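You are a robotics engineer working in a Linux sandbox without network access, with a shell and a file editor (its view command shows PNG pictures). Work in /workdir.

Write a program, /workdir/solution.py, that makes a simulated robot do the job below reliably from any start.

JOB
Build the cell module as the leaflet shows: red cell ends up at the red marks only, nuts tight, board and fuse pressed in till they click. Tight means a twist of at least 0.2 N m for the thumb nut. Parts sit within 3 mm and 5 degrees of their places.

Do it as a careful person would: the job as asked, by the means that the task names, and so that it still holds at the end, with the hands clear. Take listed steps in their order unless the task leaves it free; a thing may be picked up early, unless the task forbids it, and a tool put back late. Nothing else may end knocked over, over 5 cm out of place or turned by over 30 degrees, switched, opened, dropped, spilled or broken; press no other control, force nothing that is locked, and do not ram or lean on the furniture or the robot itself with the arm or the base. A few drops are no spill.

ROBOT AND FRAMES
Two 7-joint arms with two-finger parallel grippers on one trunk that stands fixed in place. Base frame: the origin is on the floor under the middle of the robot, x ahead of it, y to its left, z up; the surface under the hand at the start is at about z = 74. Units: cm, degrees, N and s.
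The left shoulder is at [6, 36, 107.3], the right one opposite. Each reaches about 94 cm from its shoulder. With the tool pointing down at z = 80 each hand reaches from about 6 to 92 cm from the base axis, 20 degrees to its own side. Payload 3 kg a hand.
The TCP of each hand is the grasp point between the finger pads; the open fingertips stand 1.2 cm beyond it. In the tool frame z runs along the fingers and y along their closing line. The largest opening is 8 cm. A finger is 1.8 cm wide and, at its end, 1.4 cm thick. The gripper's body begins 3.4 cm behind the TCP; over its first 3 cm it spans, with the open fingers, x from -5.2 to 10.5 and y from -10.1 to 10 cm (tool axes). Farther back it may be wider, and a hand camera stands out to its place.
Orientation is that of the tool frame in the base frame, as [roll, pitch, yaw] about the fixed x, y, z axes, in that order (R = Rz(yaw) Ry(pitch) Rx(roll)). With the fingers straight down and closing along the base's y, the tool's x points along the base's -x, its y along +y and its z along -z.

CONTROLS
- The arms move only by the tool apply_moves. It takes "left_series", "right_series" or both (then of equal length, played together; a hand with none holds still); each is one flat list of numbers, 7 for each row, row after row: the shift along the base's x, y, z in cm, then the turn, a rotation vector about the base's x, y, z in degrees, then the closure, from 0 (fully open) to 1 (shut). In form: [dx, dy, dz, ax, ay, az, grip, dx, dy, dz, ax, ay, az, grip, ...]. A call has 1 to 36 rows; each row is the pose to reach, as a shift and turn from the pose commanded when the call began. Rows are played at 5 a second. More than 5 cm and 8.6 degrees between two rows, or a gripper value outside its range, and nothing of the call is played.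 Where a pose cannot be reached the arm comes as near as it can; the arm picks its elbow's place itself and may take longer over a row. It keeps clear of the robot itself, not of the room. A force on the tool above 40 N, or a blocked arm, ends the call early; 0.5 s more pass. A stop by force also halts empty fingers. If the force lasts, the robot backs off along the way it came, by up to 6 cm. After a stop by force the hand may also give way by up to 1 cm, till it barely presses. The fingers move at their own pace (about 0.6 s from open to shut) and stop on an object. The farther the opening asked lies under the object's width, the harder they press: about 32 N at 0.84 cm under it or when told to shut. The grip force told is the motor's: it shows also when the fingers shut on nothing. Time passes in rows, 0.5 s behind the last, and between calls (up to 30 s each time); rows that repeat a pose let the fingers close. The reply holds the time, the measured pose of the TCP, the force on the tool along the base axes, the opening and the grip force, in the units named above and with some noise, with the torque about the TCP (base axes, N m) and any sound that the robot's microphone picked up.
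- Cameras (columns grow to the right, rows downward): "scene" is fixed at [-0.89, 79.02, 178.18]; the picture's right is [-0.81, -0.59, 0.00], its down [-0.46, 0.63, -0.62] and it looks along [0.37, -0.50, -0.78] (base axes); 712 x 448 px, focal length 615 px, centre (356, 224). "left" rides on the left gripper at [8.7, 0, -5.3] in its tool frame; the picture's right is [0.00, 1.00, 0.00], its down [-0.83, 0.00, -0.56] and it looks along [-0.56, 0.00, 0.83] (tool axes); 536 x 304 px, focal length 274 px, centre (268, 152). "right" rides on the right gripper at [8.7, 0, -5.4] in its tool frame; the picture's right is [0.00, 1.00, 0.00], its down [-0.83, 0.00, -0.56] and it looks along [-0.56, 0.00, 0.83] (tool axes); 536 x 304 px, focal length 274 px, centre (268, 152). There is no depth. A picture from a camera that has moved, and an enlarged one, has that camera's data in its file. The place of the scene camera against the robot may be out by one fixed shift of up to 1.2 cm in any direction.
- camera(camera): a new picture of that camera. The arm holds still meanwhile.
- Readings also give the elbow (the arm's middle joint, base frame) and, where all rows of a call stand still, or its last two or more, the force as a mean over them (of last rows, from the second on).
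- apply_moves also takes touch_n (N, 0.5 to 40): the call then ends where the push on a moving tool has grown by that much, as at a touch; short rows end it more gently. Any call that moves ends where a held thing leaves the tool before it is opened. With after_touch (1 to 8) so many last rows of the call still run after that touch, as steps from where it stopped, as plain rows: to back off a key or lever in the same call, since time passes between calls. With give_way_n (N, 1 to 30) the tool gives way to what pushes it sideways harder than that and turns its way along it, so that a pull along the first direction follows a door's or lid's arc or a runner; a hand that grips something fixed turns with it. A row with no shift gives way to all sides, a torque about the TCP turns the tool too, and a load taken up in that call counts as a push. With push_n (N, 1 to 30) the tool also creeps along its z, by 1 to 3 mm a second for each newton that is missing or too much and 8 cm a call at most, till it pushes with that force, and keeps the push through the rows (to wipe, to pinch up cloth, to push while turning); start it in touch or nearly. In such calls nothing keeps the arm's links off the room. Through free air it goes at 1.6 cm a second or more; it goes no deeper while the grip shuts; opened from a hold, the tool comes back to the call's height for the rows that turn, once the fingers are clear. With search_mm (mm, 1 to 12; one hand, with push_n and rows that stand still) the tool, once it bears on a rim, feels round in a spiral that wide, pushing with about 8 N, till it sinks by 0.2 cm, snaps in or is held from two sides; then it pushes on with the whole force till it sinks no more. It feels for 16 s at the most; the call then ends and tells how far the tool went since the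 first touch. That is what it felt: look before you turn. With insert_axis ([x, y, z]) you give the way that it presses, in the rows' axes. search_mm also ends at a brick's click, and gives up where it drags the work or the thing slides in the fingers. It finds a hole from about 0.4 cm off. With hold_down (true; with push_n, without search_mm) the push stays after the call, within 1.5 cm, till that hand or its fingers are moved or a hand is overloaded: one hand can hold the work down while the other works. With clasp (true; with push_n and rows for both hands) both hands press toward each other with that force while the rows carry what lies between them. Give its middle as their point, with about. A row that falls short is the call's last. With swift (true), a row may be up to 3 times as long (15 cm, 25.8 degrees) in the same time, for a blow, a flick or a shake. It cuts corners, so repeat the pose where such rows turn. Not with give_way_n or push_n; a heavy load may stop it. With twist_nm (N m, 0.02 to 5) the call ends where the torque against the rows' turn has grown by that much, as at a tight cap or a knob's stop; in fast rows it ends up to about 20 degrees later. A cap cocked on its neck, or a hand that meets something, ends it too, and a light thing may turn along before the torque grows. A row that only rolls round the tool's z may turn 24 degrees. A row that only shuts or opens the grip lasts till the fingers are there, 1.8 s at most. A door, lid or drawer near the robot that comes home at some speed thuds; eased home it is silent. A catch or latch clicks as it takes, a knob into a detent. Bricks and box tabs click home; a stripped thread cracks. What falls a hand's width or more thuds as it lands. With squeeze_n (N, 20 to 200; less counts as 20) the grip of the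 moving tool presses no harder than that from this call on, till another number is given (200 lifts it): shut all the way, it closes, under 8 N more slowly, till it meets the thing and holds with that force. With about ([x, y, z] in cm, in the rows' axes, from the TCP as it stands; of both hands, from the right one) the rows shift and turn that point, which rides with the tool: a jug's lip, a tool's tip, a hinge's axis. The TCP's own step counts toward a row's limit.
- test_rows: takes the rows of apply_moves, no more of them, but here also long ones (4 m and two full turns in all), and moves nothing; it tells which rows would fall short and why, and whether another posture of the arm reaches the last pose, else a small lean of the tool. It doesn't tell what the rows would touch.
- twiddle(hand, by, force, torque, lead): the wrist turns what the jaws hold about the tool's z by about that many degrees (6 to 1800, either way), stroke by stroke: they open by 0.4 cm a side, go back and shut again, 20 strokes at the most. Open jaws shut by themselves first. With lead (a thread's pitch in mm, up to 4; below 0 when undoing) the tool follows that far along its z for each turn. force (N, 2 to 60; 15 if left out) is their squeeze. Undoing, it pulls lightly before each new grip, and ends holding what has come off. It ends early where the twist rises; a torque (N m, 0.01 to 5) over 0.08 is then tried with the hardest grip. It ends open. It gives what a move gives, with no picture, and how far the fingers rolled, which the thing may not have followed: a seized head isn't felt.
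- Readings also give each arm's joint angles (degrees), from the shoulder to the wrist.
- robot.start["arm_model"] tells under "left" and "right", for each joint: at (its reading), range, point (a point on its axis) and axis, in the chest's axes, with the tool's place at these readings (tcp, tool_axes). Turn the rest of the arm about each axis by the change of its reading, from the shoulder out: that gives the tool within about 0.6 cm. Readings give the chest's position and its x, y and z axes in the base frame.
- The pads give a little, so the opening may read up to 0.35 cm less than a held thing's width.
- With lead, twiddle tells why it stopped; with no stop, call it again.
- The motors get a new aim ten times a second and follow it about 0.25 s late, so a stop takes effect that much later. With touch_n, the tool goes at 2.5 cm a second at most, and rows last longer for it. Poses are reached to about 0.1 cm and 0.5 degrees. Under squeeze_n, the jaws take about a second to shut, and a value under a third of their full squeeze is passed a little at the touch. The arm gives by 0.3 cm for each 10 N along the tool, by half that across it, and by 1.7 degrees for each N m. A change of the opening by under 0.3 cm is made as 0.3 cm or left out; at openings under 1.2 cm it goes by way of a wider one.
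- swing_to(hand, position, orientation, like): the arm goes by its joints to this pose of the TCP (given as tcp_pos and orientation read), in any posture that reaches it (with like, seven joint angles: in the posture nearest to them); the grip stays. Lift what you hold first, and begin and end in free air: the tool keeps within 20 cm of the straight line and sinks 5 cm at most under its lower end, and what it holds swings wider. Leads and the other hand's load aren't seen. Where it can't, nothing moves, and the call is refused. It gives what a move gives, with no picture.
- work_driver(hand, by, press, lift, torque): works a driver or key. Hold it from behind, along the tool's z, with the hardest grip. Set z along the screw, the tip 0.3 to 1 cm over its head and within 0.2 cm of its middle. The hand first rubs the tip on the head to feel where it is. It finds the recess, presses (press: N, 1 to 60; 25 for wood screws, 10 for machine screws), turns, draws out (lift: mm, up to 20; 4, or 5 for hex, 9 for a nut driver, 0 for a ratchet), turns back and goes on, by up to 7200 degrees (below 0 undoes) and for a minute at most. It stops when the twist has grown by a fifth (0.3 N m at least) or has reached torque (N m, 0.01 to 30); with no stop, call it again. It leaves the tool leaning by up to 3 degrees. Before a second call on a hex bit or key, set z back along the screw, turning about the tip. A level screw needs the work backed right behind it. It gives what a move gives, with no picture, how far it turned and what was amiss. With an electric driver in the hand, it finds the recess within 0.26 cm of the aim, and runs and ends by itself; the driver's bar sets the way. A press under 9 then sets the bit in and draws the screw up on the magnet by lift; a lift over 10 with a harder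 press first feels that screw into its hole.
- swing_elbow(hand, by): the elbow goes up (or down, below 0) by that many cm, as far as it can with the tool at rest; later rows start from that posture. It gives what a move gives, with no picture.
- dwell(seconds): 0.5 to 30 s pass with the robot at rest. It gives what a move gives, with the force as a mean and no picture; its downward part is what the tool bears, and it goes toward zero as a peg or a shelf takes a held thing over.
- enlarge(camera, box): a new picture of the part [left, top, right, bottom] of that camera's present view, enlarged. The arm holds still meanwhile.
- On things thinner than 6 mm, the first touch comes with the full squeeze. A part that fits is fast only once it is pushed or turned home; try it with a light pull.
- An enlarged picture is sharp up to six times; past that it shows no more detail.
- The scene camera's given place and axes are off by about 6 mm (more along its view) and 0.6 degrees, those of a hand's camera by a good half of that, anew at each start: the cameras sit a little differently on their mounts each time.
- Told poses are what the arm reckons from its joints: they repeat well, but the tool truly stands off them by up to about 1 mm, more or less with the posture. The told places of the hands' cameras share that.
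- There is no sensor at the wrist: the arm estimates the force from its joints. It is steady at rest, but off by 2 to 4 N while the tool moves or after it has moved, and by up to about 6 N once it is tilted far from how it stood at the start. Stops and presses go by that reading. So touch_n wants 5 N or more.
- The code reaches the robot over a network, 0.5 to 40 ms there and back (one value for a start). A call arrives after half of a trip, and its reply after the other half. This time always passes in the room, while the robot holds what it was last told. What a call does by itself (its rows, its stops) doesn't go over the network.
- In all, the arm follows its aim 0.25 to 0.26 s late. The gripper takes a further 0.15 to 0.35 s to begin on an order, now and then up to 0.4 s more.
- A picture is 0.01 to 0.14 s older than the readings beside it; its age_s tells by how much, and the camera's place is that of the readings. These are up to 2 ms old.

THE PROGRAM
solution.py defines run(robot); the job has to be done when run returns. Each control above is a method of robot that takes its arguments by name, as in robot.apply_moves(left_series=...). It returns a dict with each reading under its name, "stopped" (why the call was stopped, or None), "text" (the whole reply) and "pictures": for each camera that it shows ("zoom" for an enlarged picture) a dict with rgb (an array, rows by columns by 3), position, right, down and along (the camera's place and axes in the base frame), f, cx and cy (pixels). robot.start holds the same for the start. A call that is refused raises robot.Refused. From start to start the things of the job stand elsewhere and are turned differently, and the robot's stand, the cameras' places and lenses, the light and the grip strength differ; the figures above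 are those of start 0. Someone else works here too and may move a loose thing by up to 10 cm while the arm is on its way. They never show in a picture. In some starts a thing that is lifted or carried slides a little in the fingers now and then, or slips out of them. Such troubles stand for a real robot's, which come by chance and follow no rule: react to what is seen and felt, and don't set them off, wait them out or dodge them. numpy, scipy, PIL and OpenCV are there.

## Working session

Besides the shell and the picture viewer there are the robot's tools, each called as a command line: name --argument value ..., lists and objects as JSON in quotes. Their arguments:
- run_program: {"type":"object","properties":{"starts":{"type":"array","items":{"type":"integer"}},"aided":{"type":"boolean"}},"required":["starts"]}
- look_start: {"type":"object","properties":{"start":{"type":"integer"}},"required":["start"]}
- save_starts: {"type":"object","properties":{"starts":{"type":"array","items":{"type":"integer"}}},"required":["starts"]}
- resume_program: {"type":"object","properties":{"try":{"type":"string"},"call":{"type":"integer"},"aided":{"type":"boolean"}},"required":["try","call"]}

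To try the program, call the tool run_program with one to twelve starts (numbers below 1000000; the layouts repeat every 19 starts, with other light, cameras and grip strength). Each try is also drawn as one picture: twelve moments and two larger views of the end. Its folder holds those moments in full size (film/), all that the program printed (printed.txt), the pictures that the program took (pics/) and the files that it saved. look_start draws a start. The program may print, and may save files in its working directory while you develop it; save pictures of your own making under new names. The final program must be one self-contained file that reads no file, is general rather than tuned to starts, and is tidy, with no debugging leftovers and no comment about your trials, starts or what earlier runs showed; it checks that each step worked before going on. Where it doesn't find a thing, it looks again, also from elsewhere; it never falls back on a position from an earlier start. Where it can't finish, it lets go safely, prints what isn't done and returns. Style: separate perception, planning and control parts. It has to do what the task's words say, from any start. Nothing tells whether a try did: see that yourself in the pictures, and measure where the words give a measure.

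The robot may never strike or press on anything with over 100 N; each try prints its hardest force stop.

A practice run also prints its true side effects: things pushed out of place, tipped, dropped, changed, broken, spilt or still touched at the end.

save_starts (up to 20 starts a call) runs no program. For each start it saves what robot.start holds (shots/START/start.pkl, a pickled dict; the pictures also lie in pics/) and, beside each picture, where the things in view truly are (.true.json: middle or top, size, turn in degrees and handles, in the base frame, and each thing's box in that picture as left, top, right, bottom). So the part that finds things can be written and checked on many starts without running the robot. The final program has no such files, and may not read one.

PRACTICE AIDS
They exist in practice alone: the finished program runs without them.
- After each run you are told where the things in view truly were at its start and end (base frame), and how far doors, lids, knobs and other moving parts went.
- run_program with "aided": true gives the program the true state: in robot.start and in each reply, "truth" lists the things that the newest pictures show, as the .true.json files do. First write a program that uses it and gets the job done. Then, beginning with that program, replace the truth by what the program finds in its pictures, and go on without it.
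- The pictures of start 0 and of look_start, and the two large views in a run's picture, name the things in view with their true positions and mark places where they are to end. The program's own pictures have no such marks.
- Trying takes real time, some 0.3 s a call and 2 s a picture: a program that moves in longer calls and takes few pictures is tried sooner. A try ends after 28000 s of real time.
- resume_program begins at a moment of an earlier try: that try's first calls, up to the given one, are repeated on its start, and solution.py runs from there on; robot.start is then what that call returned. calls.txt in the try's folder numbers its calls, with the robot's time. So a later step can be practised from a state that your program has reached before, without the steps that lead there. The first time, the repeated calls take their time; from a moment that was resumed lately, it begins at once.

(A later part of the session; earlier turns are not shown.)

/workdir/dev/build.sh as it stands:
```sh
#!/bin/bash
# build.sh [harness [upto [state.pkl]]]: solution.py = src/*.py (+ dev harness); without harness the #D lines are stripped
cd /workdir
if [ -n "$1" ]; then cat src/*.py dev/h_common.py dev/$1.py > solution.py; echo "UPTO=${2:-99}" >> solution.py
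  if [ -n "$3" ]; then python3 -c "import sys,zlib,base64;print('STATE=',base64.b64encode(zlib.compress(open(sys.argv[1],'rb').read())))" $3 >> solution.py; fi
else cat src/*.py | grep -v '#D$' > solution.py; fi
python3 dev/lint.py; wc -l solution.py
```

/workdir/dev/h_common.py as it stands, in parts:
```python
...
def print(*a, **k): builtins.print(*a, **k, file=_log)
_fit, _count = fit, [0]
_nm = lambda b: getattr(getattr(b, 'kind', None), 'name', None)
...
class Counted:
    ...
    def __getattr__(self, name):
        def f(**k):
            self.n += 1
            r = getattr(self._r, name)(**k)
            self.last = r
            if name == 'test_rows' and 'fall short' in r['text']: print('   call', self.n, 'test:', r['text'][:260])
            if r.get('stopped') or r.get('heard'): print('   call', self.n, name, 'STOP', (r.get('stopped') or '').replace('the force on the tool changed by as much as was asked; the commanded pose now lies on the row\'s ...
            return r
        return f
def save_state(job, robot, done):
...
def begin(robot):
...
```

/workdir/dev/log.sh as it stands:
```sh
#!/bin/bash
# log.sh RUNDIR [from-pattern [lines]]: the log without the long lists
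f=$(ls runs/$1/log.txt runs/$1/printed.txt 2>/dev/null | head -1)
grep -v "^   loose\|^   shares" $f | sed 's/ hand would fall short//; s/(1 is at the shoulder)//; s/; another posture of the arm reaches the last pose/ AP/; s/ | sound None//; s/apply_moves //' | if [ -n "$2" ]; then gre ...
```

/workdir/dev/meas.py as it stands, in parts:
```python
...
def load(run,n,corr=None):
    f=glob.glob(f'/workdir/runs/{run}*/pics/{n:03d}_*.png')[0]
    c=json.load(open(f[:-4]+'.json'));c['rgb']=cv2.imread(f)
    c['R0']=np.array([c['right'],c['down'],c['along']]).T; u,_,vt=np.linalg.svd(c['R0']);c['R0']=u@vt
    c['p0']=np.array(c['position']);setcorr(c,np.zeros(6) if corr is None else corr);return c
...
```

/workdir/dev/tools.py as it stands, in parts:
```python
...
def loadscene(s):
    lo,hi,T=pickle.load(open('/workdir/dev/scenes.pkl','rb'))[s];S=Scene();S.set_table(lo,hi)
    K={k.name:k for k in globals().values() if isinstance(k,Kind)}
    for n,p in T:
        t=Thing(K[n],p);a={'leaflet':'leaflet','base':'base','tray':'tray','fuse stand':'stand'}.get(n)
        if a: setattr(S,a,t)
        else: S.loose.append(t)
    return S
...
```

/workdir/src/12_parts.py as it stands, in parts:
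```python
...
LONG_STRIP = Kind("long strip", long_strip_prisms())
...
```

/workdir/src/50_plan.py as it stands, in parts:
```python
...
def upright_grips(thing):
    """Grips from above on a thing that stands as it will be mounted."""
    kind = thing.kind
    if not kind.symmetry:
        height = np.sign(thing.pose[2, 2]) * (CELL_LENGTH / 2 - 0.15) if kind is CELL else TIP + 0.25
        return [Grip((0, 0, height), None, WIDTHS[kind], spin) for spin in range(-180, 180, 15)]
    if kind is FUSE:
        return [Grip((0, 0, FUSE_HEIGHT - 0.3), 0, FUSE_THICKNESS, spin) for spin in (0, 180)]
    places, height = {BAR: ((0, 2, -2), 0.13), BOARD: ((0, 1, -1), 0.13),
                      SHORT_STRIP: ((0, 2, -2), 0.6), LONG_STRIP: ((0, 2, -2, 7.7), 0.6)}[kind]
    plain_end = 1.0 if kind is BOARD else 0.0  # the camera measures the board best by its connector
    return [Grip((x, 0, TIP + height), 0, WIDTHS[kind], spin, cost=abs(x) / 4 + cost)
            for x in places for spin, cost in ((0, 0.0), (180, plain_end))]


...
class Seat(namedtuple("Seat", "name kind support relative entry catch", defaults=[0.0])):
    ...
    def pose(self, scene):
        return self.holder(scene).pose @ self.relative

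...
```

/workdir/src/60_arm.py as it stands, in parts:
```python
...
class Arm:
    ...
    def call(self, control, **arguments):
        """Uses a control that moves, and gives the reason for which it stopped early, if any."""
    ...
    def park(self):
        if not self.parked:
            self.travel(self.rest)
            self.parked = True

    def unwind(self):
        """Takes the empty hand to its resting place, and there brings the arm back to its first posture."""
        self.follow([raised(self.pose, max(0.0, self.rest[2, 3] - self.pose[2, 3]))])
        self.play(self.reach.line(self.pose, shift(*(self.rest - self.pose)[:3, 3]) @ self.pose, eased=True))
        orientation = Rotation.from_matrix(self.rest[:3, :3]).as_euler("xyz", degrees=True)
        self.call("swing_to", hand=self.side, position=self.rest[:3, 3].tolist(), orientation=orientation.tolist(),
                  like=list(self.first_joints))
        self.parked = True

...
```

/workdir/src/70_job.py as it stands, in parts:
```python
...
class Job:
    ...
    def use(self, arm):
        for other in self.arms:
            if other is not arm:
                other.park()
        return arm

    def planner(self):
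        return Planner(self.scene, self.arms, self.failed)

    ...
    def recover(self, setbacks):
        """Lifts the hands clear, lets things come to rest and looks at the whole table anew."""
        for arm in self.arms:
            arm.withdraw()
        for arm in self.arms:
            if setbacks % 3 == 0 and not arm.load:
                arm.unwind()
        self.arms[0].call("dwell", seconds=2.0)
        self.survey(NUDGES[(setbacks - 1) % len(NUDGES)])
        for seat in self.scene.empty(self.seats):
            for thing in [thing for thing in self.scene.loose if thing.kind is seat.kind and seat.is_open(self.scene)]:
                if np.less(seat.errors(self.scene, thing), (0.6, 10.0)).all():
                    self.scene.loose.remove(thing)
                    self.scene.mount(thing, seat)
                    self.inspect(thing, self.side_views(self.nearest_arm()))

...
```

```bash
cd /workdir; cat src/30_survey.py; python3 - <<'E'
import pickle
st=pickle.load(open('/workdir/shots/0/start.pkl','rb'))
import numpy as np
np.set_printoptions(precision=2,suppress=True)
for s in ('left','right'):
    m=st['arm_model'][s]
    for k,v in m.items(): print(s,k,v)
print([k for k in st])
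E
ls runs | tail -8; grep -n "short\|fall short" runs/033_start3/log.txt runs/033_start9/log.txt | cut -c1-330 | head -20
```

```text
# ======================================================================================
# Perception: finding the things on the table
# ======================================================================================

GRID = 3.0  # map cells in a cm
MAP_LOW, MAP_HIGH = np.array([12.0, -80.0]), np.array([105.0, 70.0])
LEAST_GAIN = 0.15
Layer = namedtuple("Layer", "paint upward height weights")


class Thing(Body):
    def __init__(self, kind, pose):
        super().__init__(kind.shape, pose)
        self.kind, self.seat, self.astray, self.fast = kind, None, False, False


def likeness(colours, paint, upward=1.0):
    """From 1 for the own colour of a paint, given by index, down to 0 for one that it cannot show."""
    alike = np.exp(-0.5 * np.square((colours - shaded(paint, upward)) / PAINT_SPREAD[paint]).sum(-1))
    return np.where(paint == PAINT_INDEX["unknown"], np.float32(0.4), alike)


def balanced(picture):
    """The picture's colours with the light's strength and cast taken out, going by the table."""
    colours = picture.colours[::4, ::4].reshape(-1, 3)
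    nominal = colour_space(PAINTS["table"][0])
    table = nominal
    for width in (0.2, 0.12, 0.1):
        alike = np.linalg.norm(colours[:, 1:] - table[1:], axis=1) < width
        if alike.mean() < 0.03:
            return picture.colours
        table = np.median(colours[alike], axis=0)
    return picture.colours - table + nominal


class Canvas:
    """A picture, with how well the things drawn into it so far explain each of its pixels."""

    def __init__(self, picture, stride=1):
        self.picture, self.stride, self.eye = picture, stride, picture.pose[:3, 3]
        self.colours = balanced(picture)[::stride, ::stride]
        self.pixels = np.dstack(np.meshgrid(*(np.arange(0, count, stride) + 0.5 for count in picture.size)))
        self.rays = picture.rays(self.pixels)
        self.depth = (TABLE_Z - self.eye[2]) / np.minimum(self.rays[..., 2], -1e-3)
        self.explained = likeness(self.colours, PAINT_INDEX["table"])
        self.open = np.ones(self.depth.shape, np.float32)
        for rider in picture.riders:
            self.draw(rider, screen=True)

    def render(self, body):
        """The pixels where the body would show, with its depth and its likeness there."""
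        corners = self.picture.project(apply(body.pose, body.shape.bounds))
        low, high = (np.clip(end / self.stride, 0, self.depth.shape[::-1]).astype(int)
                     for end in (corners.min(0), corners.max(0) + self.stride))
        rows, columns = (grid.ravel() for grid in np.mgrid[low[1]:high[1], low[0]:high[0]])
        back = inverse(body.pose)
        depth, paint, normal = body.shape.cast(apply(back, self.eye), self.rays[rows, columns] @ back[:3, :3].T)
        front = depth < self.depth[rows, columns]
        where = rows[front], columns[front]
        return where, depth[front], likeness(self.colours[where], paint[front], normal[front] @ body.pose[2, :3])

    def draw(self, body, screen=False):
        """Adds a body. Nothing is searched for where a screen shows."""
        where, depth, alike = self.render(body)
        self.depth[where], self.explained[where] = depth, alike
        if screen:
            self.open[where], self.explained[where] = 0.0, np.maximum(alike, 0.3)

    def rewards(self, paints):
        """For each pixel, how much better each of the paints would explain it."""
        return np.dstack([likeness(self.colours, paint, 0.7) - self.explained for paint in paints])

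    def sight(self, points):
        """The rows and columns of points, and whether the camera would see them there."""
        pixels = self.picture.project(points)
        columns, rows = np.moveaxis(np.clip(pixels / self.stride, 0, np.array(self.depth.shape[::-1]) - 1).astype(int), -1, 0)
        near = np.square(points - self.eye).sum(-1) < np.square(self.depth[rows, columns] + 0.2)
        return rows, columns, near & self.picture.shows(pixels)


def gain(canvases, body, mean=True):
    """How much better its pixels are explained with the body than without."""
    total, count = 0.0, 0
    for canvas in canvases:
        where, _, alike = canvas.render(body)
        total, count = total + (alike - canvas.explained[where]).sum(), count + len(alike)
    return total / max(count, 100) if mean else total


def hunt(canvases, body, spreads, count=1200):
    """The pose that explains the pictures best, of many drawn ever more closely round the best so far."""
    random, (points, paints, normals) = np.random.default_rng(0), body.shape.skin
    used, layer = np.unique(paints, return_inverse=True)
    rewards, poses = [canvas.rewards(used) for canvas in canvases], body.pose[None]
    for scale in 0.65 ** np.arange(9):
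        steps = scale * random.multivariate_normal(np.zeros(6), spreads, count)
        changes = np.tile(np.eye(4), (count, 1, 1))
        changes[:, :3, :3], changes[:, :3, 3] = Rotation.from_rotvec(steps[:, 3:], degrees=True).as_matrix(), steps[:, :3]
        poses = np.vstack([poses, poses[np.arange(count) % len(poses)] @ changes])
        axes = poses[:, :3, :3].transpose(0, 2, 1)
        spots, facing, scores = points @ axes + poses[:, None, :3, 3], normals @ axes, 0.0
        for canvas, reward in zip(canvases, rewards):
            (rows, columns, seen), back = canvas.sight(spots), canvas.eye - spots
            area = np.maximum((back * facing).sum(-1), 0) / np.square(back).sum(-1) ** 1.5 * canvas.picture.focal ** 2
            worth = reward[rows, columns, layer]
            scores = scores + (seen * area * np.maximum(worth, (1.1 - scale) * worth)).sum(1)
        poses = poses[np.argsort(-scores)[:40]]
    return poses[0]


class Finder:
    """Searches a top view, made of several pictures, for things that those drawn so far leave unexplained."""

    def __init__(self, pictures):
        self.pictures, self.canvases, self.drawn = pictures, [Canvas(picture) for picture in pictures], []
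        self.low, self.high = MAP_LOW, MAP_HIGH

    def top_view(self, images, height):
        """The mean of one image for each picture, laid flat at a height over the table; rows run along y."""
        xs, ys = np.meshgrid(*(np.arange(low, high, 1 / GRID) for low, high in zip(self.low, self.high)))
        points = np.dstack([xs, ys, np.full_like(xs, TABLE_Z + height)])
        total, weight = 0.0, 0.0
        for canvas, image in zip(self.canvases, images):
            where = (canvas.picture.project(points) - 0.5).astype(np.float32)
            total = total + cv2.remap(image * canvas.open, where, None, cv2.INTER_LINEAR)
            weight = weight + cv2.remap(canvas.open, where, None, cv2.INTER_LINEAR)
        return total / np.maximum(weight, 1.0)

    def find_table(self):
        """Narrows the search to the table top, and gives its near right and far left corners."""
        seen = (self.top_view([canvas.explained for canvas in self.canvases], 0.0) > 0.3).astype(np.uint8)
        seen = cv2.morphologyEx(seen, cv2.MORPH_OPEN, np.ones((5, 5), np.uint8))
        count, _, stats, _ = cv2.connectedComponentsWithStats(seen)
        pieces = stats[1:count][stats[1:count, cv2.CC_STAT_AREA] > 150 * GRID ** 2]
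        if not len(pieces):
            raise Lost("the table")
        self.narrow(*(self.low + corner / GRID for corner in (pieces[:, :2].min(0), (pieces[:, :2] + pieces[:, 2:4]).max(0))))
        return self.low, self.high

    def narrow(self, low, high):
        self.low, self.high = low, high
        for canvas in self.canvases:
            spots = canvas.picture.on_level(canvas.pixels, TABLE_Z)[..., :2]
            canvas.explained[((spots < low) | (spots > high)).any(-1)] = 0.3

    def add(self, body, screen=False):
        self.drawn.append(body)
        for canvas in self.canvases:
            canvas.draw(body, screen)

    def candidates(self, kind, rest, most):
        """The poses at which the kind's top view, resting in that way, fits best."""
        layers = top_layers(kind, rest)
        views = [self.top_view([likeness(canvas.colours, layer.paint, layer.upward) - canvas.explained
                                for canvas in self.canvases], layer.height) for layer in layers]
        size = len(layers[0].weights)
        span = 360 if tilt_of(rest) % 180 > 1 else kind.symmetry
        yaws = np.arange(0, max(span, 1), min(15.0, np.degrees(0.8 / kind.shape.radius)))
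        if kind is LEAFLET:
            yaws = np.arange(-12.0, 13.0, 2.0)
        scores = []
        for yaw in yaws:
            spin = cv2.getRotationMatrix2D((size // 2, size // 2), -yaw, 1.0)
            kernels = [cv2.warpAffine(np.float32(layer.weights), spin, (size, size)) for layer in layers]
            scores.append(sum(cv2.filter2D(view, -1, kernel, borderType=cv2.BORDER_CONSTANT)
                              for view, kernel in zip(views, kernels)))
        scores = np.array(scores)
        peaks = np.argwhere((scores == maximum_filter(scores, 5, mode="wrap")) & (scores > 0.08))
        peaks = peaks[np.argsort(-scores[tuple(peaks.T)])][:most]
        return [flat_pose(*(self.low + np.array([column, row]) / GRID), yaws[turned]) @ rest for turned, row, column in peaks]

    def find(self, kind, count, floor=lambda pose: 0.0, guesses=()):
        """Up to count things of a kind. floor gives the height of what lies under a pose."""
        poses = [raised(pose, floor(pose)) for rest in kind.rests for pose in self.candidates(kind, rest, 2 * count + 3)]
        gains = {thing: gain(self.canvases, thing) for thing in (Thing(kind, pose) for pose in [*poses, *guesses])}
        found, fitted = [], set()
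        while gains and len(found) < count:
            thing = max(gains, key=lambda one: gains[one] + 0.1 * (one not in fitted))
            if gains[thing] < (LEAST_GAIN if thing in fitted else LEAST_GAIN / 2):
                del gains[thing]
            elif thing not in fitted:
                fitted.add(thing)
                reach, rounds = (1.5, 8) if kind is LEAFLET else (0.6, 4)
                share = fit(self.pictures, {thing: resting_doubt(thing, reach)}, self.drawn, reach, rounds)
                thing.agreement = share  #D
                gains[thing] = gain(self.canvases, thing) * (share > 0.25 and self.has_room(thing))
            else:
                if kind.symmetry == 360 and gain(self.canvases, Thing(kind, thing.pose @ turn(z=180))) > gains[thing]:
                    thing.pose = thing.pose @ turn(z=180)
                found.append(thing)
                self.add(thing, screen=kind is LEAFLET)
                thing.gain = gains[thing]  #D
                del gains[thing]
                for other in gains:
                    if length(other.position - thing.position) < 12 and len(found) < count and gains[other]:
                        gains[other] = gain(self.canvases, other) * (separation(other, thing) > -0.5)
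        return found

    def has_room(self, thing):
        return all(separation(thing, other) > -1.0 for other in self.drawn)

    def hot_spots(self, kind, most):
        """The points over the table where the pictures agree best on an unexplained patch of the kind's colours."""
        paints, counts = np.unique(kind.shape.skin[1], return_counts=True)
        axes = [np.arange(low, high) for low, high in zip([*self.low, TABLE_Z + 0.5], [*self.high, TABLE_Z + 13])]
        points, scores = np.stack(np.meshgrid(*axes, indexing="ij"), -1), 0.0
        for canvas in self.canvases:
            rows, columns, seen = canvas.sight(points)
            reward = canvas.rewards(paints[counts > 0.15 * counts.sum()]).max(-1)
            scores = scores + seen * np.maximum(reward, 0.3 * reward)[rows, columns]
        scores = gaussian_filter(scores, 0.7)
        peaks = (scores == maximum_filter(scores, 5)) & (scores > 0.1)
        return points[peaks][np.argsort(-scores[peaks])][:most]

    def best_near(self, thing, shift_doubt, turn_doubt):
        """The thing at whatever pose near its own fits best, whichever way up."""
        pose = hunt(self.canvases, thing, np.diag(np.square([shift_doubt] * 3 + [turn_doubt] * 3)))
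        middle = shift(*(thing.shape.low + thing.shape.high) / 2)
        flips = [turn(y=180)] if not thing.kind.symmetry else [turn(x=180), turn(y=180), turn(z=180)]
        rivals = [Thing(thing.kind, pose @ middle @ flip @ inverse(middle)) for flip in (np.eye(4), *flips)]
        for rival in rivals:
            fit(self.pictures, {rival: [0.3, 0.3, 0.3, 5.0, 5.0, 5.0]}, self.drawn, reach=0.4, rounds=6)
        return max(rivals, key=lambda rival: gain(self.canvases, rival, mean=False))

    def find_astray(self, kind, guesses):
        """A thing that may have fallen anywhere and lie anyhow, or None. guesses are doubtful finds of it."""
        rivals = [self.best_near(Thing(kind, shift(*spot)), 0.8 + kind.shape.radius / 4, 100.0) for spot in self.hot_spots(kind, 2)]
        scores = {thing: gain(self.canvases, thing, mean=False) * (1.15 if thing in guesses else 1.0)
                  for thing in [*rivals, *guesses] if gain(self.canvases, thing) > LEAST_GAIN}
        thing = max(scores, key=scores.get, default=None)
        print("   astray", kind.name, [(t in guesses, np.round(t.position, 1), round(tilt_of(t.pose)), round(v), round(agreement(self.pictures, [t], self.drawn), 2)) for t, v in scores.items()])  #D
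        if thing:
            thing.astray = thing not in guesses
            self.add(thing)
        return thing


def is_lying(thing):
    """Whether a thing has fallen over; a cell that leans counts, too."""
    return abs(tilt_of(thing.pose) - 90) < (78 if thing.kind is CELL else 45)


def resting_doubt(thing, reach):
    """The doubt about a thing at rest; one that has fallen may be propped on something."""
    height, tilt = (0.25, 5.0) if is_lying(thing) or thing.astray else (0.06, 0.3)
    return doubt(thing.pose, [reach, reach, height, tilt, tilt, 6.0])


def top_layers(kind, rest):
    """The kind as seen from above, in layers of one paint and height each.

    A last layer rings it and counts against it, so that a part is not found inside a larger patch of its colour.
    """
    reach = int(np.linalg.norm(apply(rest, kind.shape.wire)[:, :2], axis=1).max() * GRID) + 4
    xs, ys = np.mgrid[-reach:reach + 1, -reach:reach + 1][::-1] / GRID
    back, eye = inverse(rest), 1000 * UP
    rays = unit(np.column_stack([xs.ravel(), ys.ravel(), np.zeros(xs.size)]) - eye)
    depth, paints, _ = kind.shape.cast(apply(back, eye), rays @ back[:3, :3].T)
    covered = np.isfinite(depth).reshape(xs.shape)
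    heights = np.where(covered, (eye[2] + np.nan_to_num(depth, posinf=0) * rays[:, 2]).reshape(xs.shape), np.inf)
    paints, layers = paints.reshape(xs.shape), []
    ceiling = 7.5 if kind is LEAFLET else 13.5
    for paint, level in itertools.product(np.unique(paints[covered]), np.arange(0, ceiling, 1.5)):
        mask = (paints == paint) & (heights >= level) & (heights < level + 1.5)
        if mask.sum() > 0.01 * covered.sum():
            layers.append(Layer(paint, 1.0, heights[mask].mean(), mask))
    if kind is CELL and heights.min() > 3:
        core = np.hypot(xs, ys) < 0.8
        layers += [Layer(PAINT_INDEX["green"], 0.0, height, core) for height in (2.2, 3.5, 4.8)]
    area = sum(layer.weights.sum() for layer in layers)
    ring = cv2.dilate(np.uint8(heights < ceiling), np.ones((7, 7), np.uint8)).astype(bool) & ~covered
    against = max(layers, key=lambda layer: layer.weights.sum())._replace(weights=-0.3 * ring / ring.sum())
    if kind is LEAFLET:
        against = against._replace(height=0.0, weights=3 * against.weights)
    return [layer._replace(weights=layer.weights / area) for layer in layers] + [against]
left at [0.58, -6.74, 3.28, 124.63, 0.43, 61.96, 3.49]
left range [[-164.0, 164.0], [-99.0, 99.0], [-164.0, 164.0], [6.0, 174.0], [-164.0, 164.0], [-33.0, 179.0], [-209.0, 119.0]]
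left point [[6.0, 36.0, 0.0], [6.0, 36.0, 0.0], [2.29, 36.04, 31.38], [10.47, 35.48, 32.35], [48.18, 33.03, 21.67], [48.18, 33.03, 21.67], [56.99, 32.47, 10.99]]
left axis [[0.0, 0.0, -1.0], [0.01, 1.0, 0.0], [0.1174, -0.0012, -0.9931], [0.0668, 0.9977, 0.0067], [-0.882, 0.0559, 0.4679], [0.0633, 0.998, 0.0001], [-0.0024, 0.0, 1.0]]
left slides [False, False, False, False, False, False, False]
left tcp [57.02, 32.47, 0.99]
left tool_axes [[-1.0, 0.0024, -0.0024], [0.0024, 1.0, 0.0], [0.0024, 0.0, -1.0]]
right at [16.7, 5.83, 5.11, 107.31, -0.59, 66.89, 21.97]
right range [[-164.0, 164.0], [-99.0, 99.0], [-164.0, 164.0], [6.0, 174.0], [-164.0, 164.0], [-33.0, 179.0], [-209.0, 119.0]]
right point [[6.0, -36.0, 0.0], [6.0, -36.0, 0.0], [9.08, -35.08, 31.44], [16.7, -32.02, 30.6], [52.47, -17.65, 23.11], [52.47, -17.65, 23.11], [60.63, -14.36, 12.41]]
right axis [[0.0, 0.0, 1.0], [-0.2873, 0.9578, 0.0], [0.0974, 0.0292, 0.9948], [-0.3711, 0.9286, 0.0091], [0.8527, 0.3446, -0.3926], [-0.3748, 0.9271, -0.0003], [0.0, -0.0004, -1.0]]
right slides [False, False, False, False, False, False, False]
right tcp [60.63, -14.36, 2.41]
right tool_axes [[-1.0, -0.0008, 0.0], [-0.0008, 1.0, -0.0004], [0.0, -0.0004, -1.0]]
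['stopped', 'text', 'time_s', 'left_tcp_pos', 'left_orientation', 'left_wrist_force', 'left_moment', 'left_grip_width', 'left_finger_force', 'left_joint angles', 'left_elbow', 'right_tcp_pos', 'right_orientation', 'right_wrist_force', 'right_moment', 'right_grip_width', 'right_finger_force', 'right_joint angles', 'right_elbow', 'chest position', 'chest axes', 'pictures', 'arm_model']
031_start9
032_start2
033_start1
033_start13
033_start2
033_start3
033_start5
033_start9
runs/033_start3/log.txt:62:== 7  cell 1 of the short row call 224 real 185
runs/033_start3/log.txt:70:== 8  cell 2 of the short row call 247 real 200
runs/033_start3/log.txt:78:== 9  cell 3 of the short row call 271 real 215
runs/033_start3/log.txt:87:== 10  cell 4 of the short row call 295 real 230
runs/033_start3/log.txt:95:== 11  cell 5 of the short row call 319 real 245
runs/033_start3/log.txt:100:== 11  cell 5 of the short row call 341 real 277
runs/033_start3/log.txt:105:== 11  cell 5 of the short row call 367 real 296
runs/033_start3/log.txt:106:   call 368 test: left hand would fall short: row 8, 9 (row 8: joint 1 at its end (1 is at the shoulder); short by 1.3 cm and 1.0 degrees; another posture of the arm reaches the last pose)
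runs/033_start3/log.txt:107:   call 369 test: left hand would fall short: row 8, 9 (row 8: joint 1 at its end (1 is at the shoulder); short by 1.3 cm and 1.0 degrees; another posture of the arm reaches the last pose)
runs/033_start3/log.txt:112:   short [ 45.28 -10.42  92.91] [ 48.92 -10.98  92.93] [163.7, -77.9, -89.3, 107.7, -78.9, 87.7, -5.2] time_s: 510.4
runs/033_start3/log.txt:122:   loose [('clamp bar', 43.7, -47.5, 73.8, 0), ('long strip', 34.6, -24.7, 73.9, 0), ('short strip', 33.6, -44.3, 74.0, 0), ('cell', 37.4, 10.2, 77.9, 180), ('board', 58.2, -39.6, 73.9, 0), ('fuse', 51.4, -38.8, 74.1, 90), ('nut', 37.4, -7.4, 73.9, 0), ('nut', 37.4, -12.5, 73.9, 0)]
runs/033_start3/log.txt:123:== 11  cell 5 of the short row call 410 real 335
runs/033_start3/log.txt:126:   short [ 45.21 -10.41  92.9 ] [ 48.94 -10.98  92.88] [163.7, -78.0, -89.2, 107.7, -78.9, 87.8, -5.0] time_s: 555.9
runs/033_start3/log.txt:136:   loose [('clamp bar', 43.7, -47.4, 73.8, 0), ('long strip', 34.6, -24.7, 73.9, 0), ('short strip', 33.6, -44.3, 74.0, 0), ('cell', 37.4, 10.2, 77.9, 180), ('board', 58.2, -39.6, 73.8, 0), ('fuse', 51.4, -38.8, 74.1, 89), ('nut', 37.4, -7.4, 73.9, 0), ('nut', 37.4, -12.5, 73.8, 0)]
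runs/033_start3/log.txt:137:== 11  cell 5 of the short row call 443 real 390
runs/033_start3/log.txt:140:== 11  cell 5 of the short row call 453 real 401
runs/033_start3/log.txt:141:   call 454 test: left hand would fall short: row 6, 7 (row 6: joint 1 at its end (1 is at the shoulder); short by 1.7 cm and 1.0 degrees; another posture of the arm reaches the last pose)
runs/033_start3/log.txt:142:   call 455 test: left hand would fall short: row 6, 7 (row 6: joint 1 at its end (1 is at the shoulder); short by 1.7 cm and 1.0 degrees; another posture of the arm reaches the last pose)
runs/033_start3/log.txt:143:   call 456 test: left hand would fall short: row 7, 8 (row 7: joint 1 at its end (1 is at the shoulder); short by 1.7 cm and 1.0 degrees; another posture of the arm reaches the last pose)
runs/033_start3/log.txt:144:   call 457 test: left hand would fall short: row 6, 7 (row 6: joint 1 at its end (1 is at the shoulder); short by 1.7 cm and 2.0 degrees; another posture of the arm reaches the last pose)
```

```bash
cd /workdir; ls runs/033_start3 | grep -v "^fit\|^state"; sed -n 1,12p runs/033_start3/calls.txt | cut -c1-300; python3 - <<'E'
import pickle,glob
for r in (3,9):
  for f in sorted(glob.glob(f'/workdir/runs/033_start{r}/state*.pkl'))[:1]:
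    st=pickle.load(open(f,'rb')); print(st.keys())
E
```

```text
calls.txt
film
film.png
log.txt
pics
printed.txt
solution.py
1 0.0 s test_rows
2 2.4 s apply_moves
3 2.4 s camera
4 2.5 s test_rows
5 4.4 s apply_moves
6 4.4 s camera
7 4.6 s test_rows
8 6.9 s apply_moves
9 7.0 s test_rows
10 9.7 s apply_moves
11 9.7 s camera
12 9.8 s test_rows
dict_keys(['measured', 'n', 'done', 'low', 'high', 'fixed', 'loose', 'mounted', 'seats', 'fast', 'order', 'arms', 'start'])
dict_keys(['measured', 'n', 'done', 'low', 'high', 'fixed', 'loose', 'mounted', 'seats', 'fast', 'order', 'arms', 'start'])
```

```bash
cd /workdir; python3 - <<'E'
import sys;sys.path.insert(0,'/workdir/dev');from ed import *
sub('50',"SHORT_STRIP: ((0, 2, -2), 0.6), LONG_STRIP: ((0, 2, -2, 7.7), 0.6)}","SHORT_STRIP: ((0, 2, -2), 0.72), LONG_STRIP: ((0, 2, -2, 7.7), 0.72)}")
sub('dev/h_common.py',"            self.last = r\n","""            self.last = r
            for sd in ('left', 'right'):
                if sd + '_elbow' in r and (k.get('hand') == sd or sd + '_series' in k) and name != 'test_rows': _jl.write('%d %s %s %s %s %s %s\\n' % (self.n, name, sd, r[sd + '_joint angles'], r[sd + '_elbow'], r[sd + '_tcp_pos'], r[sd + '_orientation']))
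""")
sub('dev/h_common.py',"_fit, _count = fit, [0]","_jl = open('joints.txt', 'a', buffering=1) if __name__ != 'solution_check' else None\n_fit, _count = fit, [0]")
E
cat > dev/h3.py <<'E'
def run(robot):
    robot,job,done=begin(robot);a=job.arms[0]
    def show(t): builtins.print(t,a.joints,a.reply['left_elbow'],a.pose[:3,3],a.reply['time_s'])
    show('start')
    for by in (25,25):
        t0=time.time();a.call('swing_elbow',hand='left',by=by);show(by);builtins.print(a.reply['text'].split('time_s')[0][:300],time.time()-t0)
    a.unwind();show('unwind')
E
dev/build.sh h3 99 runs/033_start3/state0319.pkl; grep -n "== 13" runs/033_start*/log.txt | head -20
```

```text
2224 solution.py
runs/033_start1/log.txt:125:== 13  blue strip call 416 real 297
runs/033_start1/log.txt:130:== 13  blue strip call 441 real 332
runs/033_start1/log.txt:135:== 13  blue strip call 466 real 376
runs/033_start1/log.txt:140:== 13  blue strip call 495 real 412
runs/033_start1/log.txt:145:== 13  blue strip call 520 real 462
runs/033_start1/log.txt:150:== 13  blue strip call 545 real 511
runs/033_start1/log.txt:155:== 13  blue strip call 574 real 556
runs/033_start1/log.txt:160:== 13  blue strip call 599 real 601
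runs/033_start13/log.txt:149:== 13  blue strip call 449 real 325
runs/033_start13/log.txt:154:== 13  blue strip call 475 real 369
runs/033_start13/log.txt:159:== 13  blue strip call 500 real 414
runs/033_start13/log.txt:164:== 13  blue strip call 529 real 464
runs/033_start13/log.txt:169:== 13  blue strip call 554 real 513
runs/033_start13/log.txt:174:== 13  blue strip call 579 real 558
runs/033_start13/log.txt:179:== 13  blue strip call 608 real 600
runs/033_start13/log.txt:184:== 13  blue strip call 633 real 642
runs/033_start2/log.txt:132:== 13  blue strip call 436 real 326
runs/033_start2/log.txt:137:== 13  blue strip call 461 real 369
runs/033_start2/log.txt:142:== 13  blue strip call 486 real 414
runs/033_start2/log.txt:147:== 13  blue strip call 515 real 463
```

resume_program --try "033_start3" --call 319 --aided true

```text
start 3: the program ran to its end; ended at 427 s after 5 calls; force stops 0; side effects: none; picture: runs/034_start3/film.png
truly, at the start (base frame, cm): battery base middle [50.6, -13.8, 79.4], turned 83.0 degrees; battery cell middle [47.5, 14.0, 77.9], turned 90.0 degrees; battery cell middle [37.5, 10.0, 77.9], turned 137.0 degrees; battery cell middle [59.9, 12.2, 75.0], turned 92.0 degrees; battery cell middle [42.5, 14.0, 77.9], turned -129.0 degrees; battery cell middle [31.2, 19.1, 77.5], turned -4.0 degrees; battery cell middle [47.5, 6.0, 77.9], turned -35.0 degrees; battery cell middle [42.5, 6.0, 77.9], turned 12.0 degrees; battery cell middle [42.5, 27.0, 77.5], turned -7.0 degrees; battery cell middle [37.5, 6.0, 77.9], turned 106.0 degrees; battery cell middle [51.1, 1.1, 77.5], turned -9.0 degrees; battery cell middle [42.5, 10.0, 77.9], turned -160.0 degrees; battery cell middle [37.5, 14.0, 77.9], turned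 -113.0 degrees; battery cell middle [47.5, 18.0, 77.9], turned -66.0 degrees; long contact strip middle [34.6, -24.9, 74.7], turned -122.0 degrees; short contact strip middle [33.6, -44.4, 74.7], turned -105.0 degrees
truly, at the end (base frame, cm): battery base middle [50.6, -13.8, 79.4], turned 83.0 degrees; battery cell middle [52.3, -16.6, 78.2], turned 68.0 degrees; battery cell middle [37.5, 10.0, 77.9], turned 137.0 degrees; battery cell middle [59.9, 12.2, 75.0], turned 92.0 degrees; battery cell middle [48.1, -18.5, 78.2], turned -150.0 degrees; battery cell middle [48.4, -16.1, 78.2], turned -25.0 degrees; battery cell middle [52.5, -14.1, 78.2], turned -41.0 degrees; battery cell middle [51.6, -21.4, 78.2], turned 5.0 degrees; battery cell middle [47.9, -21.0, 78.2], turned -44.0 degrees; battery cell middle [52.0, -19.1, 78.2], turned 99.0 degrees; battery cell middle [53.4, -6.6, 78.2], turned -61.0 degrees; battery cell middle [53.1, -9.2, 78.2], turned -166.0 degrees; battery cell middle [52.9, -11.6, 78.2], turned -119.0 degrees; battery cell middle [48.7, -13.6, 78.2], turned -87.0 degrees; long contact strip middle [34.6, -24.9, 74.7], turned -122.0 degrees; short contact strip middle [33.6, -44.4, 74.7], turned -105.0 degrees
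start [77.7, 37.1, -31.8, 102.6, 25.8, 47.6, -63.3] [15.5, 12.91, 128.3] [ 48.62 -13.45  87.17] 415.0
25 [73.9, 35.7, -27.5, 102.8, 22.1, 46.7, -61.1] [16.41, 13.59, 128.68] [ 48.64 -13.46  87.22] 416.0
 0.3163905143737793
25 [65.2, 33.6, -17.6, 103.3, 13.9, 45.2, -56.2] [18.29, 15.2, 129.31] [ 48.65 -13.45  87.22] 417.0
 0.2906937599182129
unwind [7.3, -35.2, -20.5, 143.0, -12.4, 70.7, -5.6] [-5.39, 40.39, 137.62] [ 41.97  46.81 111.97] 427.3
```

```bash
cd /workdir; dev/build.sh h2 99 runs/033_start2/state0436.pkl
```

```text
UNDEFINED PRE in run 2216
2237 solution.py
```

resume_program --try "033_start2" --call 436 --aided true

```text
start 2: the program ran to its end; ended at 1505 s after 400 calls; force stops 0; side effects: none; picture: runs/035_start2/film.png
truly, at the start (base frame, cm): battery base middle [51.4, -8.0, 79.4], turned -101.0 degrees; battery cell middle [41.4, 29.4, 77.5], turned -93.0 degrees; battery cell middle [42.5, 15.0, 77.9], turned 137.0 degrees; battery cell middle [64.1, 13.7, 75.0], turned -93.0 degrees; battery cell middle [47.5, 19.0, 77.9], turned -129.0 degrees; battery cell middle [36.0, 18.7, 77.5], turned -23.0 degrees; battery cell middle [52.5, 11.0, 77.9], turned -35.0 degrees; battery cell middle [47.5, 11.0, 77.9], turned 12.0 degrees; battery cell middle [69.0, 15.5, 77.5], turned 140.0 degrees; battery cell middle [42.5, 11.0, 77.9], turned 106.0 degrees; battery cell middle [63.9, 19.1, 77.5], turned -60.0 degrees; battery cell middle [47.5, 15.0, 77.9], turned -160.0 degrees; battery cell middle [42.5, 19.0, 77.9], turned -113.0 degrees; battery cell middle [52.5, 23.0, 77.9], turned -66.0 degrees; long contact strip middle [38.8, -32.7, 74.7], turned 76.0 degrees; short contact strip middle [45.7,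 -37.0, 74.7], turned 91.0 degrees
truly, at the end (base frame, cm): battery base middle [51.3, -8.2, 79.4], turned -102.0 degrees; battery cell middle [52.6, -10.9, 78.2], turned -136.0 degrees; battery cell middle [49.4, -7.8, 78.2], turned 125.0 degrees; battery cell middle [54.8, -1.3, 78.2], turned 133.0 degrees; battery cell middle [52.1, -13.5, 78.2], turned -157.0 degrees; battery cell middle [50.9, -0.5, 78.2], turned -21.0 degrees; battery cell middle [50.4, -3.0, 78.2], turned -46.0 degrees; battery cell middle [48.9, -10.2, 78.2], turned 0.0 degrees; battery cell middle [53.7, -6.2, 78.2], turned 91.0 degrees; battery cell middle [48.3, -12.7, 78.2], turned 94.0 degrees; battery cell middle [49.9, -5.4, 78.2], turned -87.0 degrees; battery cell middle [54.3, -3.8, 78.2], turned -173.0 degrees; battery cell middle [47.8, -15.1, 78.2], turned -140.0 degrees; battery cell middle [53.2, -8.6, 78.2], turned -93.0 degrees; long contact strip middle [49.4, -7.8, 81.9], turned -102.0 degrees; short contact strip middle [53.5, -7.4, 81.8], turned 78.0 degrees
END call 836 real 527 recoveries 1 []
```

```bash
cd /workdir; W=210 dev/log.sh 035_start2 | grep -v "STOP touch$"; ls runs/035_start2/film
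```

```text
== recover 1 call 436
== 13  blue strip call 461 real 21
  strange 0.0  [1]  look short strip 1 share 0.54 [-0.07  0.   -0.02] [ 45.74 -37.    73.99] 0
  gripped right 2.67 [0.  0.  1.9] (0, 2.72, 0, 0.0, 0.0, 0.0, 0.0, 0.0) [ 0.02 -0.03  0.02]
  [2]  place base 1 0.98 [-0.03  0.02 -0.    0.    0.   -0.06]
  [3]  hold 0.84 [0.01 0.   0.01] [ 0.01  0.12 -0.27]
  seat False -0.07 [-1.6, 0.9, 4.3] [ 0.03 -0.01]
  [4]  inspect 2 0.96 [-0.01  0.03 -0.02  0.08  0.07  0.28]
== 14  orange strip call 489 real 37
  strange 0.0  [5]  look long strip 1 share 0.83 [-0.03  0.04  0.  ] [ 38.81 -32.66  73.95] 0
  gripped right 2.7 [0.  0.  1.2] (0, 2.72, 0, 22, 0, 0, 0.0, 0.88) [ 0.01 -0.04 -0.04]
  [6]  hold 1.00 [ 0.05 -0.01  0.05] [ 0.08  0.48 -0.19]
  strange 0.0  put down False -0.055277280777687565
== 14  orange strip call 509 real 51
  strange 0.0  [7]  look long strip 1 share 0.90 [0.05 0.02 0.01] [ 41.05 -26.98  74.01] 0
  gripped right 2.67 [7.7 0.  1.9] (0, 2.72, 180, 0.0, 0.0, 0.0, 0.0, 1.925) [ 0.   -0.05  0.  ]
  [8]  place base 2 0.92 [ 0.01 -0.02  0.01 -0.01 -0.01 -0.15]
  [9]  hold 0.80 [ 0.01 -0.01  0.02] [-0.01  0.04  0.01]
   call 534 STOP stopped in row 4 (right hand): touch
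  seat True -0.04 [-1.2, 0.0, 1.4] [0.02 0.  ]
  [10]  inspect 2 0.81 [-0.    0.01 -0.03  0.04  0.2   0.1 ]
== 15  clamp bar call 542 real 69
  strange 0.0  [11]  look clamp bar 1 share 0.96 [-0.04  0.03 -0.02] [ 53.02 -38.45  73.96] 0
  gripped right 4.74 [0.  0.  1.3] (0, 4.82, 180, 0.0, 0.0, 0.0, 0.0, 0.0) [-0.02 -0.02  0.02]
  [12]  place base 1 0.93 [ 0.01  0.01 -0.03 -0.01 -0.   -0.04]
  [13]  hold 0.83 [ 0.02  0.01 -0.05] [-0.07 -0.85 -0.04]
   call 564 STOP stopped in row 15 (right hand): touch
  seat True 0.12 [-1.6, 0.1, 0.7] [0.06 0.02]
  [14]  inspect 2 0.82 [-0.02  0.04 -0.04  0.23  0.21  0.05]
== 16  first nut call 572 real 85
  strange 0.0  [15]  look nut 1 share 0.88 [-0.09  0.04  0.01] [39.06 -5.25 73.91] 0
  gripped right 2.46 [0.  0.  1.4] (None, 2.54, 30, 0.0, 0.0, 0.0, 0.0, 0.0) [ 0.02 -0.03 -0.  ]
  [16]  place clamp bar 2 0.81 [ 0.06  0.03 -0.04 -0.   -0.01  0.24]
  [17]  hold 0.94 [ 0.03 -0.   -0.02] [-0.03 -0.49  0.  ]
   call 596 STOP stopped in row 5 (right hand): touch
  seat True 0.55 [-0.3, 0.8, 1.7] [0.01 0.02]
   screw 1440 {} 720.0 6 [53.42  1.93 85.21] 4.7
   screw 720.0 {} 720.0 6 [53.43  1.91 85.14] 4.7
  [18]  inspect 2 0.84 [ 0.02 -0.01  0.03 -0.23 -0.37  0.21]
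== 17  second nut call 607 real 155
  strange 0.0  [19]  look nut 1 share 0.85 [-0.09 -0.02  0.04] [39.16  1.46 73.99] 0
  gripped right 2.46 [0.  0.  1.4] (None, 2.54, 105, 0.0, 0.0, 0.0, 0.0, 0.0) [-0.02  0.01  0.02]
  [20]  place clamp bar 2 0.84 [ 0.    0.03  0.03 -0.   -0.01 -0.23]
  [21]  hold 0.87 [ 0.04 -0.    0.04] [-0.01 -0.75 -0.  ]
   call 631 STOP stopped in row 5 (right hand): touch
  seat True 0.62 [-0.7, 0.6, 0.2] [-0.07 -0.02]
   screw 1440 {} 720.0 5 [ 49.28 -18.14  85.34] 113.1
   screw 720.0 {} 720.0 5 [ 49.31 -18.16  85.19] 113.1
  [22]  inspect 2 0.77 [ 0.01 -0.04  0.13  0.01  0.15  0.06]
== 16 fasten first nut call 643 real 245
  [23]  place clamp bar 2 0.81 [ 0.02 -0.01 -0.01 -0.   -0.    0.  ]
   screw 540 {'torque': 0.30000000000000004} 540.0 4 [ 49.23 -18.22  84.83] 118.4
   wring 32.2 2.49
   screw 40 {'torque': 0.2, 'force': 60} 40.0 1 [ 49.26 -18.15  84.91] -6.8
   call 665 twiddle STOP it turns too hard, or the strokes slip, at about 0.26 N m
   screw 540 {'torque': 0.30000000000000004} 389.0 5 [ 49.23 -18.19  84.89] 22.2
   wring 32.4 2.46
   call 673 twiddle STOP the twist at the wrist rose to the torque asked for
   screw 40 {'torque': 0.2, 'force': 60} 2.0 2 [ 49.26 -18.13  84.96] -27.8
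  [24]  place clamp bar 2 0.84 [ 0.07 -0.03  0.02 -0.    0.01 -0.51]
   screw 540 {'torque': 0.30000000000000004} 540.0 4 [53.49  1.73 84.85] 118.1
   wring 32.3 2.49
   call 695 twiddle STOP the twist at the wrist rose to the torque asked for
   screw 40 {'torque': 0.2, 'force': 60} 2.0 2 [53.47  1.75 84.81] -29.5
  [25]  place clamp bar 2 0.82 [-0.04  0.02 -0.04 -0.01  0.    0.11]
   call 708 twiddle STOP the twist at the wrist rose to the torque asked for
   screw 540 {'torque': 0.30000000000000004} 427.0 5 [ 49.16 -18.21  84.91] 20.3
   wring 31.6 2.46
   call 716 twiddle STOP the twist at the wrist rose to the torque asked for
   screw 40 {'torque': 0.2, 'force': 60} 17.0 2 [ 49.16 -18.18  84.88] -25.0
== 18  board call 718 real 451
  strange 0.0  [26]  look board 1 share 0.70 [-0.1  -0.01 -0.01] [ 60.03 -32.07  73.98] 0
  gripped right 3.33 [3.2 0.  1.2] (0, 3.4, 180, 0, 0, 0, 0.0, 1.0633333333333335) [ 0.01  0.03 -0.08]
  [27]  hold 0.62 [ 0.01 -0.    0.04] [-0.09 -0.03  0.08]
  strange 0.0  put down False -0.08734211724953411
== 18  board call 737 real 462
  strange 0.0  [28]  look board 1 share 0.72 [ 0.02  0.04 -0.02] [ 49.02 -28.96  73.98] 0
  gripped right 3.33 [0.  0.  1.3] (0, 3.4, 180, 0.0, 0.0, 0.0, 0.0, 1.0) [ 0.    0.01 -0.03]
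  [29]  place clamp bar 2 0.84 [ 0.02 -0.02 -0.01 -0.    0.   -0.34]
  [30]  hold 0.92 [ 0.07  0.01 -0.03] [-0.02  0.09  0.05]
   call 761 STOP stopped in row 3 (right hand): touch
  seat True 0.26 [0.1, -0.1, 1.7] [ 0.02 -0.06]
   call 762 STOP  | sound snap
   push 18.0 True [51.83 -6.23 85.04] [-2.6, -4.8, 15.2] 
== 19  fuse call 767 real 483
  strange 0.0  [31]  look fuse 3 share 0.91 [-0.08 -0.02 -0.05] [ 63.17 -50.65  74.36] 91
  gripped right 2.82 [0. 0. 1.] (2, 2.9, 180, 0, 0, 0, 0.0, 0.0) [ 0.01 -0.03 -0.01]
  [32]  hold 0.82 [-0.05 -0.01 -0.03] [ 0.12  1.75 -0.06]
  strange 0.0   call 791 STOP stopped in row 9 (right hand): touch
  put down True -0.045347569890509476
== 19  fuse call 793 real 498
  strange 0.0  [33]  look fuse 3 share 0.86 [-0.02 -0.04 -0.04] [ 48.98 -35.04  74.39] 91
  gripped right 2.82 [0.  0.  1.8] (2, 2.9, 0, 50, 0.0, 0.0, 0.0, 0.0) [-0.05  0.03  0.01]
  [34]  place clamp bar 2 0.59 [-0.01  0.04  0.03 -0.   -0.01 -0.07]
  [35]  hold 0.97 [ 0.09  0.   -0.04] [-0.08 -0.77  0.05]
   call 825 STOP stopped in row 5 (right hand): touch
  seat True 0.50 [-1.0, 1.2, -0.8] [ 0.04 -0.05]
   call 826 STOP  | sound snap
   push 18.0 True [ 50.02 -14.83  86.31] [-2.0, -1.1, 17.1] 
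00_0s.png
01_46s.png
02_104s.png
03_148s.png
04_211s.png
05_326s.png
06_452s.png
07_699s.png
08_852s.png
09_1037s.png
10_1324s.png
11_1505s.png
```

```bash
cd /workdir; python3 -c "
import cv2
im=cv2.imread('runs/035_start2/film.png');print(im.shape)
h=im.shape[0]
cv2.imwrite('v/a.png',im[int(h*0.58):])"; awk '$3=="right"{print $1,$4,$5,$6,$7,$8,$9,$10}' runs/035_start2/joints.txt | awk 'NR%14==0'
```

```text
(1000, 1280, 3)
478 [-13.4, 31.2, 43.7, 123.9, -35.8, 38.3, -23.2]
502 [-36.8, -7.7, 47.0, 158.1, 46.5, 40.1, 44.1]
526 [-33.6, 26.8, 53.9, 121.9, -30.9, 45.4, -39.0]
552 [-36.6, 31.7, 26.5, 137.0, -45.2, 19.6, -62.5]
579 [-9.5, 8.7, 50.4, 146.5, -13.9, 28.8, 22.8]
599 [44.5, 28.2, -5.8, 114.3, 2.6, 38.3, 2.9]
628 [35.1, 8.5, -12.2, 143.2, 2.3, 28.6, -57.9]
652 [32.2, 7.5, -9.5, 143.9, 2.3, 28.3, -39.3]
666 [36.5, 11.4, -13.4, 143.1, 6.9, 26.7, -42.5]
686 [57.2, 29.8, -19.1, 114.5, 15.2, 38.2, 118.1]
706 [19.3, 7.4, 2.9, 143.6, -0.4, 29.2, -37.5]
725 [15.9, 17.4, -14.8, 129.2, 7.9, 34.3, -95.0]
747 [21.1, 25.0, -7.7, 145.9, 19.7, 9.5, -66.8]
767 [40.8, 17.6, -7.6, 128.4, 3.8, 33.7, -47.6]
793 [9.8, 3.4, -9.5, 149.5, 2.1, 27.7, -124.9]
822 [16.8, 8.3, 4.4, 143.2, 85.4, 32.4, -134.0]
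```

View /workdir/v/a.png

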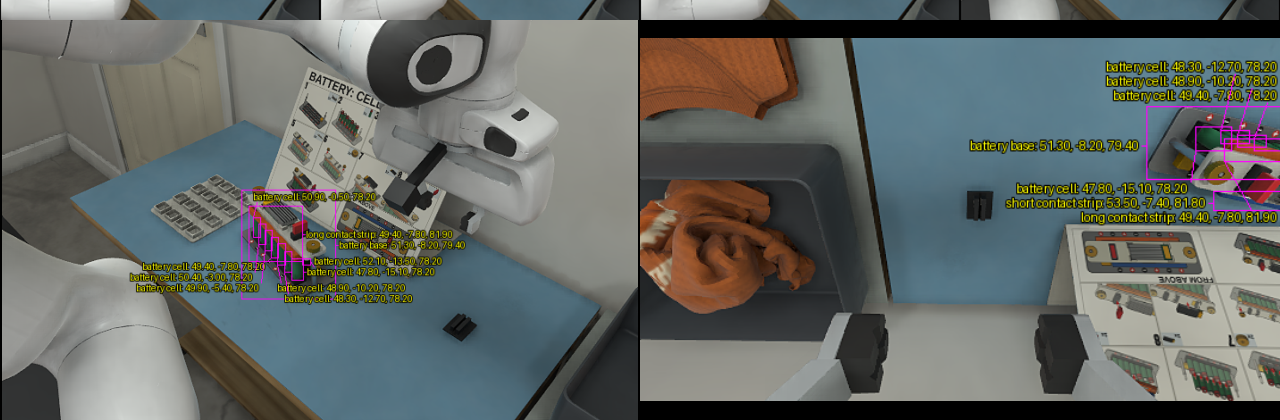

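```bash
cd /workdir; python3 - <<'E'
import sys;sys.path.insert(0,'/workdir/dev');from ed import *
sub('60','''    def unwind(self):
        """Takes the empty hand to its resting place, and there brings the arm back to its first posture."""''','''    def is_twisted(self):
        """Whether the elbow has wandered so far round that the shoulder is about to run out of range."""
        return abs(self.joints[0]) > 125 or abs(self.joints[2]) > 75

    def unwind(self):
        """Takes the hand to its resting place, and there brings the arm back to its first posture."""
        print("   unwind", self.side, self.joints)  #D''')
sub('70','''                other.park()
        return arm
''','''                other.park()
        if arm.is_twisted():
            arm.unwind()
        return arm
''')
sub('70',"            if setbacks % 3 == 0 and not arm.load:\n","            if setbacks % 3 == 0:\n")
E
dev/build.sh h2
```

```text
UNDEFINED PRE in run 2223
2243 solution.py
```

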